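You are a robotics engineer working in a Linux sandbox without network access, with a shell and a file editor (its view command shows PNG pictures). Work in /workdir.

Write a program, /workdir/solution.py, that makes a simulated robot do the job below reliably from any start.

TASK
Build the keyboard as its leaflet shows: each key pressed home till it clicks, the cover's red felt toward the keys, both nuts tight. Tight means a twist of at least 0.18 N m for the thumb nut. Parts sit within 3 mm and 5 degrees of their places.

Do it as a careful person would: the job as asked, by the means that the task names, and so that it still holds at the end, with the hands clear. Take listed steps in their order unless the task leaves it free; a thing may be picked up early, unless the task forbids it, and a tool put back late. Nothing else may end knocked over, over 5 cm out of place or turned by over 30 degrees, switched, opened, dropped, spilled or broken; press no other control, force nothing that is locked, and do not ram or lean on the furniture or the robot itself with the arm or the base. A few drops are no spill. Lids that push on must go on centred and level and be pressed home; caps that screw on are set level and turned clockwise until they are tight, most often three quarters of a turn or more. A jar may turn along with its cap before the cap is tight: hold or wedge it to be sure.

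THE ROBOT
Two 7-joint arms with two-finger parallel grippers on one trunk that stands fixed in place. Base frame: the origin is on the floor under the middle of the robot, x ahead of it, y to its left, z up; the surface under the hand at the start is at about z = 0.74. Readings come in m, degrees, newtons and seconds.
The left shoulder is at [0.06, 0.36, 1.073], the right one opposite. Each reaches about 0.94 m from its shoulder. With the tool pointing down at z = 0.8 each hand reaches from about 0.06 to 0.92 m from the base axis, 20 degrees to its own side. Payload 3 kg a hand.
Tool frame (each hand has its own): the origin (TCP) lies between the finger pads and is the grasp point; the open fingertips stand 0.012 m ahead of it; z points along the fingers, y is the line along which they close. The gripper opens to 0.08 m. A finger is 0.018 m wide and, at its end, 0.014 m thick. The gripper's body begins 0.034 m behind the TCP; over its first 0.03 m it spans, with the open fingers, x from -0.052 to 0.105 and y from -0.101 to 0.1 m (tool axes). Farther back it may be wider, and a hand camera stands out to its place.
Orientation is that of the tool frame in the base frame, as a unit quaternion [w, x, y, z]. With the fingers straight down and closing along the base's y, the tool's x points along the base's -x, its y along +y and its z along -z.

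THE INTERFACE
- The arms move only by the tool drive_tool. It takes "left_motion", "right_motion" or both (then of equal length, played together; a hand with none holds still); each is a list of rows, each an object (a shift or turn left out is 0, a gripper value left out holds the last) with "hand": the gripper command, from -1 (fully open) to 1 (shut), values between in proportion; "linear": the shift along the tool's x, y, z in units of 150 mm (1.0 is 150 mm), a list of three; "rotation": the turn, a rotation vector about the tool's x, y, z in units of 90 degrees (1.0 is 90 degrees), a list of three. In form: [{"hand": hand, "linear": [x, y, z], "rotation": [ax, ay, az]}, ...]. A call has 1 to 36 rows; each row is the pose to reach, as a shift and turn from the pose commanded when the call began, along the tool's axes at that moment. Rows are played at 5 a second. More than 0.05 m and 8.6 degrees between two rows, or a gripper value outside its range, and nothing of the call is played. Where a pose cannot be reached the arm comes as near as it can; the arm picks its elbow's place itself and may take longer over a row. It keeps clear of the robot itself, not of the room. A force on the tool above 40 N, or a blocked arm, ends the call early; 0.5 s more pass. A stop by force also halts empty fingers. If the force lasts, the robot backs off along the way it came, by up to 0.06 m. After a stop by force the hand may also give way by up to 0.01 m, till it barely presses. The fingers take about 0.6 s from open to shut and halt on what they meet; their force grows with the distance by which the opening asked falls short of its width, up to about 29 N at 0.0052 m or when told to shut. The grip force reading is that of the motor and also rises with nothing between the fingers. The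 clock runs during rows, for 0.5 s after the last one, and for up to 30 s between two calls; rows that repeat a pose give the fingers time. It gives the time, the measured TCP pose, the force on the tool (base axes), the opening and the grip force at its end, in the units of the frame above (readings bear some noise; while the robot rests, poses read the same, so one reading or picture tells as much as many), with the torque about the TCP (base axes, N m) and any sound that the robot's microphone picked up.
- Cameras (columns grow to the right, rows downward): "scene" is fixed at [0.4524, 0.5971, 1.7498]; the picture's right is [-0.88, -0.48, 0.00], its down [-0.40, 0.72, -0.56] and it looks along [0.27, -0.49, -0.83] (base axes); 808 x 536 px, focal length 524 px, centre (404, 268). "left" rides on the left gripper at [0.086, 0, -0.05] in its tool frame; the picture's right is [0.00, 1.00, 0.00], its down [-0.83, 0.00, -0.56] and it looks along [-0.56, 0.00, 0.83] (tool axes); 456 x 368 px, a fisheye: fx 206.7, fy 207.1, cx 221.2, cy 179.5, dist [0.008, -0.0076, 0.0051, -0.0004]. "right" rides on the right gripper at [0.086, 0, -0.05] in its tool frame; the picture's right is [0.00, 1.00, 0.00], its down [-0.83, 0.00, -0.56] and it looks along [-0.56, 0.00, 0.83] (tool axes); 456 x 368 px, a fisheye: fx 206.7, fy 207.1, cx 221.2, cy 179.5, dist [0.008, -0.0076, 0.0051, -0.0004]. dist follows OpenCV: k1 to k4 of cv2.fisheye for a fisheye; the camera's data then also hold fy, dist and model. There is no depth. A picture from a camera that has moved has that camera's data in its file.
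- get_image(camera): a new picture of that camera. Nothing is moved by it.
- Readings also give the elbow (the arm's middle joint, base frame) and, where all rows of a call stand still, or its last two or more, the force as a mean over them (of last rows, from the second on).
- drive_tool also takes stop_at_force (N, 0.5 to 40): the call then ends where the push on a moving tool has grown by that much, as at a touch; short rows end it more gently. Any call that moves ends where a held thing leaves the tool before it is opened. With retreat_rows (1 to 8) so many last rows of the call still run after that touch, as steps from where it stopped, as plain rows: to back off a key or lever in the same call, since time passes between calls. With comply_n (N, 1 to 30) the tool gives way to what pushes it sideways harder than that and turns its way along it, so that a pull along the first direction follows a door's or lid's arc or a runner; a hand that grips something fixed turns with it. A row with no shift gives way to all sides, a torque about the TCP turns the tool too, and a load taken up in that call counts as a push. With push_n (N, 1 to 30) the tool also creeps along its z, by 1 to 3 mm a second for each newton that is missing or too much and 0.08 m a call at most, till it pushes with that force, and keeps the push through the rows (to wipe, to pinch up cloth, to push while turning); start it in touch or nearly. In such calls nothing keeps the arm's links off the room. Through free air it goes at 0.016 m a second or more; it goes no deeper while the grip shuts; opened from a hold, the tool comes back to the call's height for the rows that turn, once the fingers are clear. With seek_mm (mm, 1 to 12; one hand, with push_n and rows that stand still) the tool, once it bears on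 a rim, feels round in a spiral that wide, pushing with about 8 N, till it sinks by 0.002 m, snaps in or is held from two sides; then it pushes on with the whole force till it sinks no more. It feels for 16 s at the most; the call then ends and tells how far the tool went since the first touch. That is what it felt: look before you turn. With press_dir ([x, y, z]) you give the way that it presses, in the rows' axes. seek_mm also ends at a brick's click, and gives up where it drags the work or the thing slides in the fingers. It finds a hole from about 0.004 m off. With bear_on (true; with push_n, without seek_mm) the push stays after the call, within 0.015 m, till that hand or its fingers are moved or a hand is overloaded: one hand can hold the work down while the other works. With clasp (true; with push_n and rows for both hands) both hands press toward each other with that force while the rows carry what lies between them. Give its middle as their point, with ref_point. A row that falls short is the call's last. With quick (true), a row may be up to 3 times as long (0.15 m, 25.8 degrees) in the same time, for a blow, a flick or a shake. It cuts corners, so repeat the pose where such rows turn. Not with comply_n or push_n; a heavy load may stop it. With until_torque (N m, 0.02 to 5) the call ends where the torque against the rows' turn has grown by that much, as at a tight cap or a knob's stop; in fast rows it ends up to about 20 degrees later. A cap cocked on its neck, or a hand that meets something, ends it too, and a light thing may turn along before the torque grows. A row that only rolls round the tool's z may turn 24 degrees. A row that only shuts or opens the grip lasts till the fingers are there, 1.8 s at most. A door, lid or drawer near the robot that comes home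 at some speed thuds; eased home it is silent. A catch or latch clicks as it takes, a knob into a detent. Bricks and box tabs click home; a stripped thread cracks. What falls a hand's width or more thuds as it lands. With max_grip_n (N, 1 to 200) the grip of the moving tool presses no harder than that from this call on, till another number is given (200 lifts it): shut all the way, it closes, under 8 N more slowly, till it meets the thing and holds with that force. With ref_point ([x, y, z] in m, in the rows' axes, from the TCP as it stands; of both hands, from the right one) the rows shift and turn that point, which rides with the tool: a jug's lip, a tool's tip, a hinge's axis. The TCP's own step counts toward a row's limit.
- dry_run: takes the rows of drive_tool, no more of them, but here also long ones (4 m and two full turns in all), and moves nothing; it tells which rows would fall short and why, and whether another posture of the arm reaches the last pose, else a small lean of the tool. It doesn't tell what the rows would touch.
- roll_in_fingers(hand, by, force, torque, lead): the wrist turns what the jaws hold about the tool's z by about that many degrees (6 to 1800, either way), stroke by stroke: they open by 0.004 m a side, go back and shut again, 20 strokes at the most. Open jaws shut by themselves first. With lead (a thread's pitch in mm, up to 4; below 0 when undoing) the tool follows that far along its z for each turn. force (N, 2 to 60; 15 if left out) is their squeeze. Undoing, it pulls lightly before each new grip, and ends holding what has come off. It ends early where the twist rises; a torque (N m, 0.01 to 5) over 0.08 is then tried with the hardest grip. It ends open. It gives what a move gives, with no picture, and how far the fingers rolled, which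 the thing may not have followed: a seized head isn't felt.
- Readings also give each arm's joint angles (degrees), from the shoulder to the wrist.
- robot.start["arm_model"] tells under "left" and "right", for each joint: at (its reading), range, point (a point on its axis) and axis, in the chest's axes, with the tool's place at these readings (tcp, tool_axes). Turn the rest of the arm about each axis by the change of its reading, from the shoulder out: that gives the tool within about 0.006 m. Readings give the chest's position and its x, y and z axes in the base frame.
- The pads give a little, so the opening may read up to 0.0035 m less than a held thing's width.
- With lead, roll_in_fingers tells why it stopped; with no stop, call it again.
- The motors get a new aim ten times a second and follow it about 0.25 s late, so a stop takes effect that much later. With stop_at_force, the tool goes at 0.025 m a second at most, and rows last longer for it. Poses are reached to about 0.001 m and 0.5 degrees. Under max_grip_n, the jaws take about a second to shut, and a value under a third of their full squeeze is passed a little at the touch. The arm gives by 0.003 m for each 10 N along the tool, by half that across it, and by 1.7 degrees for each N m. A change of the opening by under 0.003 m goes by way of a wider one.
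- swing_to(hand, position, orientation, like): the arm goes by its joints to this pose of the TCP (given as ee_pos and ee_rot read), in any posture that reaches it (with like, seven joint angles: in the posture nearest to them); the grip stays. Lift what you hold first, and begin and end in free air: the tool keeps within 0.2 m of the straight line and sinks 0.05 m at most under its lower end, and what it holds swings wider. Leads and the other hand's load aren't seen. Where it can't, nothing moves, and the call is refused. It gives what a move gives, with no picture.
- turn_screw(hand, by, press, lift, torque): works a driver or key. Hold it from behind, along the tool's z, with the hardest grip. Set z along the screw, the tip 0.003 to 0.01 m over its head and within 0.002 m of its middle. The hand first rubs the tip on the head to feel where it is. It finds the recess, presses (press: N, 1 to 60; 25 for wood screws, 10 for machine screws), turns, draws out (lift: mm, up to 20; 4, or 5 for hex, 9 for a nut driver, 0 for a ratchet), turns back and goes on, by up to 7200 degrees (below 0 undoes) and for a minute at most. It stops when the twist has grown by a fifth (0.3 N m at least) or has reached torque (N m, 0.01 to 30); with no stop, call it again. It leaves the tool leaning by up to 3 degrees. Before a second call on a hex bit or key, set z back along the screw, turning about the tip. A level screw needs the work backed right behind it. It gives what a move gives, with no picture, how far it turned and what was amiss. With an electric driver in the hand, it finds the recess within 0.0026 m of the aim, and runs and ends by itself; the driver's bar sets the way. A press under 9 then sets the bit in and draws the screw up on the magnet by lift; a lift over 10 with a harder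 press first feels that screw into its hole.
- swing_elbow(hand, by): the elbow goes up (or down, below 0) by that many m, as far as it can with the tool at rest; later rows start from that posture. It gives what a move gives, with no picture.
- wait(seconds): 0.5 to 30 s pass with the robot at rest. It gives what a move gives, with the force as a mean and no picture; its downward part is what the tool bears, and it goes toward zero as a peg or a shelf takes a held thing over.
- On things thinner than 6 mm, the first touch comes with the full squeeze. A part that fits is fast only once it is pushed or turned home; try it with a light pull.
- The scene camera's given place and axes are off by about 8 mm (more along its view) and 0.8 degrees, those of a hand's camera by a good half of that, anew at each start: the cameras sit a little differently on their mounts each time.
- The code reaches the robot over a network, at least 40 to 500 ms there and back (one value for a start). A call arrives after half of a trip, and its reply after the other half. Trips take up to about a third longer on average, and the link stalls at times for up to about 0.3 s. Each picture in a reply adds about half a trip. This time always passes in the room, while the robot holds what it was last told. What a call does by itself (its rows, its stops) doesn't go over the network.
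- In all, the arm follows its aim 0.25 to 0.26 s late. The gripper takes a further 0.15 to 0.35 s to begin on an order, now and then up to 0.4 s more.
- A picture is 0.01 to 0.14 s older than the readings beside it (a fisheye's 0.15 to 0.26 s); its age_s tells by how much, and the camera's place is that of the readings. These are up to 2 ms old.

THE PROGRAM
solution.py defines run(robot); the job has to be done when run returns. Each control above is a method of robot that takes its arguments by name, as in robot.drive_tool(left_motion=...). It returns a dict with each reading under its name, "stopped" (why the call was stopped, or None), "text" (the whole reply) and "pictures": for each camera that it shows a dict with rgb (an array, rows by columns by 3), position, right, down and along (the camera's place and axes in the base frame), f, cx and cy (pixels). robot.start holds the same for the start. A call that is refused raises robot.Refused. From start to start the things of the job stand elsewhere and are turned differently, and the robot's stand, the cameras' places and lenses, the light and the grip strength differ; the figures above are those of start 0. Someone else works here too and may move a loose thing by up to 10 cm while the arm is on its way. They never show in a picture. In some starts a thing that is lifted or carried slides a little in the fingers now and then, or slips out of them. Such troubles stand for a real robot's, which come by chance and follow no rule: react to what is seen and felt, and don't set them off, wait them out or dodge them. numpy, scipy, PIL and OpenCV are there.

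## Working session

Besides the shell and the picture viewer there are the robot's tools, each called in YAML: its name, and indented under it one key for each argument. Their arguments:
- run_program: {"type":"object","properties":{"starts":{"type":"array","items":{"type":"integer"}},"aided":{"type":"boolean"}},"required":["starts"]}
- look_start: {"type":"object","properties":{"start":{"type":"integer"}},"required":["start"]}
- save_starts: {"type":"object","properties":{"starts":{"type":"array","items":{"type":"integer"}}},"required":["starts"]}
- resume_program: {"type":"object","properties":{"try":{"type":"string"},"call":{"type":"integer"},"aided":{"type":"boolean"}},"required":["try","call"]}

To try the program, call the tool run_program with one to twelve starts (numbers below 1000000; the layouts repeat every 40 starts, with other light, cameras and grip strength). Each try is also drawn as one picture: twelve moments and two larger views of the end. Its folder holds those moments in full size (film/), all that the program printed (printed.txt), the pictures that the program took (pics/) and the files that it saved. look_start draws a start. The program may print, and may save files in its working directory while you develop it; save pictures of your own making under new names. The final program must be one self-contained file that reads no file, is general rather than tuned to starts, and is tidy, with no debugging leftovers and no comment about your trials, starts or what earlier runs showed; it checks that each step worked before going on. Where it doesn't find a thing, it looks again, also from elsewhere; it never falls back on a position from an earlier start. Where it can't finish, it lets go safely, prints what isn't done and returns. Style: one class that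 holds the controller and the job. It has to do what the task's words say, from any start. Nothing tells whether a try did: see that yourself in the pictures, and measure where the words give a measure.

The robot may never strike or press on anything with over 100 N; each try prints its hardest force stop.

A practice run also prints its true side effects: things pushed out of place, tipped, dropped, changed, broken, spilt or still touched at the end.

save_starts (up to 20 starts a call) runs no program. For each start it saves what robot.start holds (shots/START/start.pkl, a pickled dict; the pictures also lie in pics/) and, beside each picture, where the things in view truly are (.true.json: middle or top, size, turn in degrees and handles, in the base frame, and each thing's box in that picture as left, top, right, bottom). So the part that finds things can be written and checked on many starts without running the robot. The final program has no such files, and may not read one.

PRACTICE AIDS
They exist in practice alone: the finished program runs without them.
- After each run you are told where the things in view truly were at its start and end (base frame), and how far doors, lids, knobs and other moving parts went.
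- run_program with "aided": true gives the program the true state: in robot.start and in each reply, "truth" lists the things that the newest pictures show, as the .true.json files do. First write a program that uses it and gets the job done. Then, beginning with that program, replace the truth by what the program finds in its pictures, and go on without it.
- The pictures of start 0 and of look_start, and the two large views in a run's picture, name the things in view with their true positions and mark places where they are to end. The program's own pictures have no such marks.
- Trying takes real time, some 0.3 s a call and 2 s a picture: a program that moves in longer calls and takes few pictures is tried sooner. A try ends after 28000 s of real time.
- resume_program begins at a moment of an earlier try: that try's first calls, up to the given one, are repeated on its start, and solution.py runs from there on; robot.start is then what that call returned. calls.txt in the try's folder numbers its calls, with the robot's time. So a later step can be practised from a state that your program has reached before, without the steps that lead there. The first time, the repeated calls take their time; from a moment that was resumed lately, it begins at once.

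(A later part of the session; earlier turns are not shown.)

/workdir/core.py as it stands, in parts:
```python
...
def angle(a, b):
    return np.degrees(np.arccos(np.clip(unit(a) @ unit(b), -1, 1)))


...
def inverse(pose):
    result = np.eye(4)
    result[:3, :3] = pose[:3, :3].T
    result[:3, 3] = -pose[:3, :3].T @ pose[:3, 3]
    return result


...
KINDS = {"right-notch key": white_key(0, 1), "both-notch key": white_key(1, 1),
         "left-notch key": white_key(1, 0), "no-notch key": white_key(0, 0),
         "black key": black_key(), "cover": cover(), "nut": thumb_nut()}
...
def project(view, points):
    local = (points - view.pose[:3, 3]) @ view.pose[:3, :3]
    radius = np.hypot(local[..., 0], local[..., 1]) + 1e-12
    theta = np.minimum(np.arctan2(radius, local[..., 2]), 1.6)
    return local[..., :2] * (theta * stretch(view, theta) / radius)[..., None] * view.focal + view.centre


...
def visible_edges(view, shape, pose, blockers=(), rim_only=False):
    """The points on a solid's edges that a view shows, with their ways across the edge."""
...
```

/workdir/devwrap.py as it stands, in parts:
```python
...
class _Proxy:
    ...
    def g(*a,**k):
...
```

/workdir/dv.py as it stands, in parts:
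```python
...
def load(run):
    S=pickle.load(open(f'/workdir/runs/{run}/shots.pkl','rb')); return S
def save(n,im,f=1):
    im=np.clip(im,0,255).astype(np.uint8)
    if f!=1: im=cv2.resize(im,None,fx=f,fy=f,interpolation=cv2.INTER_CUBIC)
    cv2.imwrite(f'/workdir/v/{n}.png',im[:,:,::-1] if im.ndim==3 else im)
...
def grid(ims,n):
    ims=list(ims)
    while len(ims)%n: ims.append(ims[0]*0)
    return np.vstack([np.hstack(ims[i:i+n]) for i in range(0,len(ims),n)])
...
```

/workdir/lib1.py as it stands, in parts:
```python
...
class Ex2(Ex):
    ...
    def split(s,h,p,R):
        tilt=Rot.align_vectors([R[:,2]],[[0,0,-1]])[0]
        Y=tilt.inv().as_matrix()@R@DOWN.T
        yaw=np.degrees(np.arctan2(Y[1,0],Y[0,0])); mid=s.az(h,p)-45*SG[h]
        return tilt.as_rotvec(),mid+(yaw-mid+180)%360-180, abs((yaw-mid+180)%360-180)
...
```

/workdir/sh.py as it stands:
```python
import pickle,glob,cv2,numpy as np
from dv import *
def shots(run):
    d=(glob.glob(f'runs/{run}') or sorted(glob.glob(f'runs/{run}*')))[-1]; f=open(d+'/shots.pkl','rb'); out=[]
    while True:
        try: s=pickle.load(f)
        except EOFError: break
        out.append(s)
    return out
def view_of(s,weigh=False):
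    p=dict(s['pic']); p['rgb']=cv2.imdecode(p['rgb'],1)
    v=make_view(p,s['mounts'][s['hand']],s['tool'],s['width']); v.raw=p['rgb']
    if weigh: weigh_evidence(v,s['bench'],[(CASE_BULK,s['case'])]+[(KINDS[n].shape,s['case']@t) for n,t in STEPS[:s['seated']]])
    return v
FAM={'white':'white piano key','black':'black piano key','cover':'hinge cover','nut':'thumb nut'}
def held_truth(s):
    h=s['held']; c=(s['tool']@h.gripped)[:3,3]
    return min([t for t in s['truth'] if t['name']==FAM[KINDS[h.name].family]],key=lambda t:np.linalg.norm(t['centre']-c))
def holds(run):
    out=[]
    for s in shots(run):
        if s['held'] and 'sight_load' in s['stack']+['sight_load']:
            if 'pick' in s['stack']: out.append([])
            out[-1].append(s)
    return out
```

```bash
cd /workdir && export OMP_NUM_THREADS=1 OPENBLAS_NUM_THREADS=1 && cat > h2.py <<'E'
from sh import *
import sys
H=pickle.load(open('holds.pkl','rb')); want=[tuple(map(int,a.split('#'))) for a in sys.argv[1:]]; ims=[]
for w in want:
  for n,cur in H:
    for s in cur:
        if (n,s['n'])==w:
            v=view_of(s); k=cur[0]['held'].gripped; P=s['tool']@k; u=project(v,P[:3,3]); sc=2.5
            im=np.clip(cv2.resize(cv2.getRectSubPix(v.raw,(130,150),tuple(u)),None,fx=sc,fy=sc,interpolation=cv2.INTER_CUBIC)*1.5,0,255).astype(np.uint8)
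            for q in (project(v,visible_edges(v,KINDS[s['held'].name].shape,P).points)-u+[65,75])*sc: cv2.circle(im,tuple(q.round().astype(int)),1,(255,0,0),-1)
            ims.append(im); g=inverse(k); print(w,'w %.1f'%(s['width']*1000),'tool in part',(g[:3,3]*1000).round(1),'lean',round(angle(g[:3,2],-Z)),s['t']['tilt'])
save('a',grid(ims,3))
E
python3 h2.py 4#921 4#924 0#1215 2#906 0#1259 28#998; W=200 ./lg 017_start4 905 921 a | grep -vE "picture" | cut -c1-150 | tail -12
```

```text
(4, 921) w 11.8 tool in part [-4.  0. 11.] lean 0 11
(4, 924) w 11.8 tool in part [-4.  0. 11.] lean 0 5
(0, 1215) w 11.8 tool in part [32.7  0.  11.5] lean 8 7
(2, 906) w 11.5 tool in part [34.1  0.   9.8] lean 0 11
(0, 1259) w 11.9 tool in part [32.5  0.  11.2] lean 8 11
(28, 998) w 11.1 tool in part [33.2  0.  10.9] lean 8 1
 1490.7 #910 inspect = None <black key [561.1 -28.4 767 0 0 31.2] sc 0.48 b 0.32 in 0.89 ar 0.34 riv | d [0.1 -0.4 -7] yaw -180 tilt 0/12> cpu 9
 1490.7 #911 choose_move = <move right [557.7 -30.5 778.4] yaw 31 lean 0 op 27 tw 0 n 1 cost 1.0 -> [675.8 49 792.8] yaw -0 lean 0> 
 1490.7 #911 pick <black key [561.1 -28.4 767 0 0 31.2] sc 0.48 b 0.32 in 0.89 ar 0.34 riv | d [0.1 -0.4 -7] yaw -180 tilt 0/12> <move right [557.7 -3
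 1497.5 #912  r 5 q [557.6 -30 834.1] yaw 31 lean 0 F [-0.6, 0.2, -0.1] M -0.02 w 79.8 j5 -42 
 1498.6 #914 confirm = [0.3 3.3 -0.1 0 0 -0.3] 
 1500.5 #915  r 1 [] [557.6 -30 834] yaw 31 lean 0 F [-0.2, 1.0, -0.2] M 0.02 w 26.7 j5 -42 
 1504.2 #916  r 16 sf [559.5 -30.6 779] yaw 31 lean 0 F [0.7, 0.0, -0.1] M 0.03 w 26.7 j5 -46 
 1505.2 #917  r 2 [] [557.5 -30.1 778] yaw 31 lean 0 F [0.6, 0.5, 0.2] M -0.01 w 26.7 j5 -46 
 1506.4 #918  r 1 ['max_grip_n'] [557.5 -30.1 778] yaw 31 lean 0 F [-0.1, 0.1, -0.2] M -0.01 w 11.8 j5 -46 
 1508.0 #919  r 5 q [556.9 -30.6 832.4] yaw 31 lean 0 F [0.6, -0.6, 0.7] M -0.02 w 11.8 j5 -42 
 1509.0 #921 fit_held SLID 0.42 [3.3 0.1 0.2 0.2 -6.9 -0.2] | d [3.1 2.2 -7.5] yaw -179 tilt 7/11
 1509.0 #921 lower_in [21.5 70.5 15 0 0 0]
```

View /workdir/v/a.png

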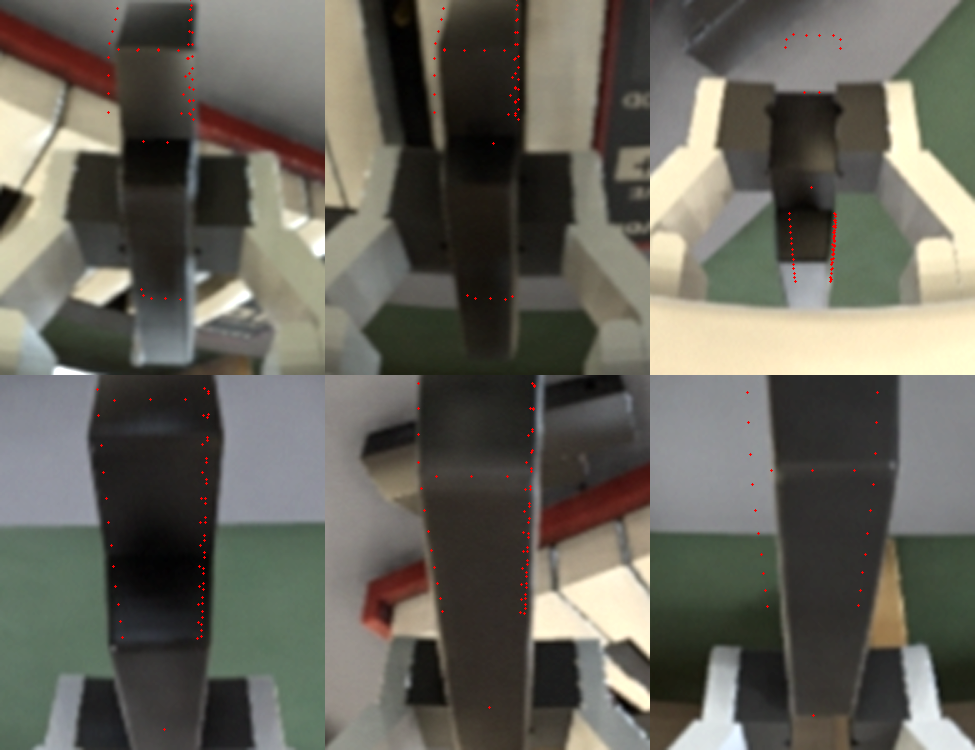

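```bash
cd /workdir; wc src/*.py; cat src/a_head.py src/b_geom.py src/c_kit.py
```

```text
    24    105    660 src/a_head.py
   159    767   6124 src/b_geom.py
   121    913   6360 src/c_kit.py
   175   1114   9128 src/d_view.py
    66    495   3501 src/e_case.py
   285   2120  16106 src/f_find.py
    82    634   5011 src/f_perch.py
   167   1174   8978 src/g_reach.py
   316   2387  18605 src/h_plan.py
   761   4617  40408 src/i_job.py
  2156  14326 114881 total
"""Builds the one-octave keyboard kit with two arms.

Everything is found with the hand cameras, by fitting solid models of the kit to the pictures.
Poses are 4 x 4 matrices; lengths are in metres, except in the kit's dimensions (mm).
The axes of the case and of every part: x toward the rear, y to the player's left, z up.
"""
import contextlib
import functools
import itertools
from types import SimpleNamespace as Record

import cv2
import numpy as np
from scipy import ndimage
from scipy.optimize import least_squares
from scipy.spatial import ConvexHull
from scipy.spatial.transform import Rotation

cv2.setNumThreads(1)

MM = 0.001
X, Y, Z = np.eye(3)


# ---------------------------------------------------------------- frames and solids

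def unit(v):
    return v / (np.linalg.norm(v, axis=-1, keepdims=True) + 1e-12)


def shift(offset):
    pose = np.eye(4)
    pose[:3, 3] = offset
    return pose


def turn(axis, degrees=1.0):
    """The turn by the rotation vector axis * degrees."""
    pose = np.eye(4)
    pose[:3, :3] = cv2.Rodrigues(np.radians(np.asarray(axis, float) * degrees))[0]
    return pose


def turn_of(pose):
    """The rotation vector of a pose, in degrees."""
    return Rotation.from_matrix(pose[:3, :3]).as_rotvec(degrees=True)


def turn_onto(a, b):
    """The shortest turn that takes direction a onto direction b."""
    normal = np.cross(a, b)
    return turn(unit(normal), np.degrees(np.arctan2(np.linalg.norm(normal), np.dot(a, b))))


def angle(a, b):
    return np.degrees(np.arccos(np.clip(unit(a) @ unit(b), -1, 1)))


def heading(v):
    return np.degrees(np.arctan2(v[1], v[0]))


def wrap(degrees):
    return (degrees + 180) % 360 - 180


def inverse(pose):
    result = np.eye(4)
    result[:3, :3] = pose[:3, :3].T
    result[:3, 3] = -pose[:3, :3].T @ pose[:3, 3]
    return result


def carry(pose, points):
    return points @ pose[:3, :3].T + pose[:3, 3]


def spun(pose, rotation):
    """The pose, turned about its own origin by a turn given in the outer axes."""
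    result = pose.copy()
    result[:3, :3] = rotation[:3, :3] @ pose[:3, :3]
    return result


def gap(a, b):
    """How far two poses are apart: metres and degrees."""
    return np.linalg.norm(a[:3, 3] - b[:3, 3]), np.linalg.norm(turn_of(inverse(a) @ b))


def box(xs, ys, zs):
    return np.array(list(itertools.product(xs, ys, zs)), float) * MM


def drum(x, y, radius, zs, sides=24):
    angles = np.linspace(0, 2 * np.pi, sides, endpoint=False)
    return np.array([(x + radius * np.cos(a), y + radius * np.sin(a), z)
                     for a in angles for z in zs]) * MM


def solid(*pieces, prints=(), spacing=3 * MM):
    """A union of convex pieces, each given by its corners, with points along its edges.

    prints are outlines (lists of corners) drawn on level faces.
    """
    planes, edges = [], []
    for corners in pieces:
        hull = ConvexHull(corners)
        normals = hull.equations[:, :3]
        planes.append(np.unique(hull.equations.round(7), axis=0))
        for face, neighbours in enumerate(hull.neighbors):
            for opposite, other in enumerate(neighbours):
                if other > face and normals[face] @ normals[other] < 0.9999:
                    ends = corners[np.delete(hull.simplices[face], opposite)]
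                    edges.append((*ends, normals[face], normals[other]))
    for outline in prints:
        normal = Z if outline[0, 2] > -MM else -Z
        edges += [(a, b, normal, normal) for a, b in zip(outline, outline[1:])]
    points, along, faces, length = [], [], [], []
    for a, b, first, second in edges:
        count = max(1, round(np.linalg.norm(b - a) / spacing))
        points += [a + (b - a) * (i + 0.5) / count for i in range(count)]
        along += [unit(b - a)] * count
        faces += [(first, second)] * count
        length += [np.linalg.norm(b - a) / count] * count
    points, along, faces, length = map(np.array, (points, along, faces, length))
    shape = Record(planes=np.vstack(planes), corners=np.vstack(pieces),
                   starts=np.cumsum([0] + [len(p) for p in planes[:-1]]))
    bend = np.sum(faces[:, 0] * faces[:, 1], axis=1)
    printed = bend > 0.9999
    real = np.ones(len(points), bool)
    for this, other in ((0, 1), (1, 0)):
        onward = unit(faces[:, other] - bend[:, None] * faces[:, this])
        real &= printed | ~contains(shape, points + (0.3 * onward - 0.02 * faces[:, this]) * MM)
    shape.points, shape.along, shape.faces = points[real], along[real], faces[real]
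    shape.length, shape.sharp = length[real], (printed | (bend < 0.5))[real]
    return shape


def assembled(members):
    """One solid made of (solid, pose) members."""
    shape = Record()
    shape.planes = np.vstack([s.planes @ inverse(pose) for s, pose in members])
    counts = np.cumsum([0] + [len(s.planes) for s, _ in members])
    shape.starts = np.concatenate([s.starts + n for (s, _), n in zip(members, counts)])
    for name in ("points", "corners"):
        setattr(shape, name, np.vstack([carry(pose, getattr(s, name)) for s, pose in members]))
    for name in ("along", "faces"):
        setattr(shape, name, np.vstack([getattr(s, name) @ pose[:3, :3].T for s, pose in members]))
    for name in ("length", "sharp"):
        setattr(shape, name, np.concatenate([getattr(s, name) for s, _ in members]))
    return shape


def distance_to(shape, points):
    """Roughly how far points lie outside a solid; below zero inside."""
    heights = points @ shape.planes[:, :3].T + shape.planes[:, 3]
    return np.maximum.reduceat(heights, shape.starts, axis=1).min(axis=1)


def contains(shape, points):
    return distance_to(shape, points) < 0


def hides(shape, eye, points, margin=-0.05 * MM):
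    """Which points the solid, grown by margin, hides from the eye."""
    normals, offsets = shape.planes[:, :3], shape.planes[:, 3] - margin
    near, far = normals @ eye + offsets, points @ normals.T + offsets
    crossing = near / np.where(near == far, 1e-12, near - far)
    enter = np.where(near > 0, np.where(far < 0, crossing, 2.0), 0.0)
    leave = np.where((near <= 0) & (far > 0), crossing, 1.0)
    return (np.maximum.reduceat(enter, shape.starts, axis=1)
            < np.minimum.reduceat(leave, shape.starts, axis=1)).any(axis=1)




def top_of(shape, points):
    """The height of a solid's top over each point's x and y; zero beside it."""
    slope = shape.planes[:, 2]
    levels = -(points[:, :2] @ shape.planes[:, :2].T + shape.planes[:, 3]) / np.where(abs(slope) < 1e-6, 1e-6, slope)
    tops = np.minimum.reduceat(np.where(slope > -1e-6, levels, 9), shape.starts, axis=1)
    bottoms = np.maximum.reduceat(np.where(slope > -1e-6, -9, levels), shape.starts, axis=1)
    return np.where(tops > bottoms, np.maximum(tops, 0), 0).max(axis=1)
# ---------------------------------------------------------------- the kit, the bench and the hand

def ring(x, y, z, radius):
    points = drum(x, y, radius, [z], sides=12)
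    return np.vstack([points, points[:1]])


def rectangle(xs, ys, z):
    return box(xs, ys, [z])[[0, 1, 3, 2, 0]]


def part_kind(family, shade, shape, holds, holes=()):
    """A kind of part. holes are places and normals. A hold is the axis along which the fingers
    close, the sides that they may come from, and the middle and size of the block they grip."""
    low, high = shape.corners.min(axis=0), shape.corners.max(axis=0)
    grid = np.array(list(itertools.product(*np.linspace(low, high, 24).T)))
    return Record(family=family, shade=shade, shape=shape, size=high - low,
                  middle=grid[distance_to(shape, grid) < 1e-6].mean(axis=0),
                  holes=[(np.array(place) * MM, normal) for place, normal in holes],
                  holds=[(axis, sides, np.array(place) * MM, np.array(size) * MM)
                         for axis, sides, place, size in holds])


def white_key(left_notch, right_notch):
    tail = (-11 + 6.25 * right_notch, 11 - 6.25 * left_notch)
    middle, width = sum(tail) / 2, tail[1] - tail[0]
    places = [(x, middle, width) for x in (-4, 14, 32, 48)] + [(-32, 0, 22), (-49, 0, 22)]
    return part_kind(
        "white", "light", solid(box((-60, -18), (-11, 11), (-9, 9)), box((-19, 60), tail, (-9, 9))),
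        holds=[(axis, (side, -side), (x, y, 0), (0, w, 18))
               for axis, side in ((Y, Z), (Z, Y)) for x, y, w in places],
        holes=[((-40, 0, -9), -Z), ((40, middle, -9), -Z)])


def black_key():
    raised = np.vstack([box((-38.3, 22.7), (-5.9, 5.9), [2.6]), box((-32, 22.7), (-4.8, 4.8), [14.7])])
    return part_kind(
        "black", "dark", solid(box((-38.3, 38.5), (-5.9, 5.9), (-15, 2.7)), raised),
        holds=[(axis, (side, -side), (x, 0, 0), (0, 11, 30))
               for axis, side in ((Y, Z), (Z, Y)) for x in (-4, -21, 12)]
        + [(Y, (Z,), (x, 0, -6.15), (0, 11.8, 17.7)) for x in (33.5, 35.5)]
        + [(X, (Y, -Y), (0, 0, z), (77, 12, 0)) for z in (-6, -2, -10)]
        + [(X, (Z, -Z), (0, y, -6), (77, 0, 18)) for y in (0, -4, 4)])


def cover():
    return part_kind(
        "cover", "dark", solid(box((-24, 24), (-95.5, 95.5), (-5, 5)), prints=[ring(8, y, 5, 3) for y in STUDS]),
        holds=[(X, (Z,), (0, y, 0), (48, 0, 10)) for y in (23.5, 0, -25, 50, -45, 82, -66)],
        holes=[((8, y, 5), Z) for y in STUDS])


def thumb_nut():
    shape = solid(drum(0, 0, 12.8, (-1.5, 6.5)), drum(0, 0, 6.5, (-6.5, -1.4), sides=16),
                  prints=[ring(0, 0, z, 2.5) for z in (6.5, -6.5)])
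    shape.mirrors = True
    return part_kind("nut", "shiny", shape, holds=[(Y, (Z, -Z), (x, 0, 2.5), (0, 25, 8)) for x in (0, -3, 3)]
                     + [(Y, (X, -X), (0, 0, 2.5), (0, 25, 0))], holes=[((0, 0, 6.5), Z), ((0, 0, -6.5), -Z)])


def pin(x, y):
    return np.vstack([drum(x, y, 2.3, (-1, 6.4), sides=8), drum(x, y, 1.1, [9.4], sides=8)])


PALM = np.vstack([box((-16, 19), (-98, 98), [-35]), box((-26, 26), (-102, 102), [-75]),
                  box((-32, 32), (-102, 102), (-100, -128))])
HAND_BODY = [PALM, box((-52, -20), (-18, 18), (-85, -45)), drum(0, 0, 55, (-290, -128), sides=8),
             np.vstack([box([x], (-16, 16), [z]) for x, z in ((101, -54), (79, -66), (115, -76), (93, -90))])]


def fingers(opening_mm):
    """Both fingers' pieces, in the tool frame like the body with its camera and wrist."""
    pieces = []
    for side in (-1, 1):
        inner, step, tip, knuckle = side * (opening_mm / 2 + np.array([0, 3, 14, 26]))
        pieces += [box((-9, 9), (inner, tip), (-7, 12.4)),
                   np.vstack([box((-9, 9), (step, tip), [-6]), box((-11, 11), (step, knuckle), (-28, -35))])]
    return pieces


@functools.cache
def hand_in_view(opening_mm):
    return solid(PALM, *fingers(opening_mm), spacing=1)


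STUDS = (70.5, -70.5)
WHITE_ROW = [(82.25 - 23.5 * i, notch) for i, notch in enumerate(
    ["right", "both", "left", "right", "both", "both", "left", "no"])]
BLACK_ROW = (70.5, 47, 0, -23.5, -47)
KINDS = {"right-notch key": white_key(0, 1), "both-notch key": white_key(1, 1),
         "left-notch key": white_key(1, 0), "no-notch key": white_key(0, 0),
         "black key": black_key(), "cover": cover(), "nut": thumb_nut()}

# The leaflet's steps in their order: each a kind of part and its seat in the case. Of the five keys of
# the third picture, the plain one goes in before its neighbour, so that the fingers can take it out again
# if it lies the wrong way round.
STEPS = ([(f"{notch}-notch key", shift(np.array([0, y, 9]) * MM)) for y, notch in WHITE_ROW[:6] + WHITE_ROW[:5:-1]]
         + [("black key", shift(np.array([21.5, y, 15]) * MM)) for y in BLACK_ROW]
         + [("cover", shift(np.array([70, 0, 23.5]) * MM))]
         + [("nut", shift(np.array([78, y, 34.5]) * MM)) for y in STUDS])

PIN_PLACES = np.array(
    [(0, y) + place[:2] / MM for y, notch in WHITE_ROW for place, _ in KINDS[f"{notch}-notch key"].holes]
    + [(x, y) for y in BLACK_ROW for x in (-0.5, 51.5)])
CASE_PIECES = [box((-65.8, 94), (-106, 150), (-14, -0.3)), box((-65.8, 94), (95.7, 150), (-14, 8)),
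               box((-65.8, 94), (-106, -95.7), (-14, 8)), box((61.8, 94), (-95.5, 95.5), (-14, 17.8)),
               *[drum(78, y, 2.7, (17, 39), sides=8) for y in STUDS]]
CASE = solid(*CASE_PIECES, *[pin(x, y) for x, y in PIN_PLACES],
             prints=[rectangle((41, 55), ys, 8.6) for ys in ((103.5, 120.7), (125.3, 142.5))]
             + [rectangle((-60.8, 89.5), (99, 147), 8.6), box([-60], (-95.5, 95.5), [-0.2])])

# The bench, in the axes of the case: the board under it and the leaflet stand behind it.
TABLE_Z, BOARD_Z, CASE_Z = 0.74, 0.752, 0.766
BOARD = solid(box((-161, 179.5), (-368.7, 411.3), (-26, -14)))
LEDGE_X, LEDGE_Z = 189 * MM, (55 * MM, 77 * MM)
BRACKETS = [box((189, 380), (y - 9, y + 9), (-26, 60)) for y in (-569, -179, 221, 611)]
STAND = solid(np.vstack([box([x], (-578, 620), [z]) for x, z in ((189, 55), (189, 77), (355, 336), (380, 55))]),
              *BRACKETS, spacing=1)
FURNITURE = solid(box((-161, 179.5), (-368.7, 411.3), (-26, -14)), *BRACKETS, spacing=1)
TABLE_TOP = ((-0.40, 0.26), (-0.555, 0.595))
CASE_BULK = solid(*CASE_PIECES, box((-43, 55), (-88, 88), (-1, 9.5)), spacing=1)
```

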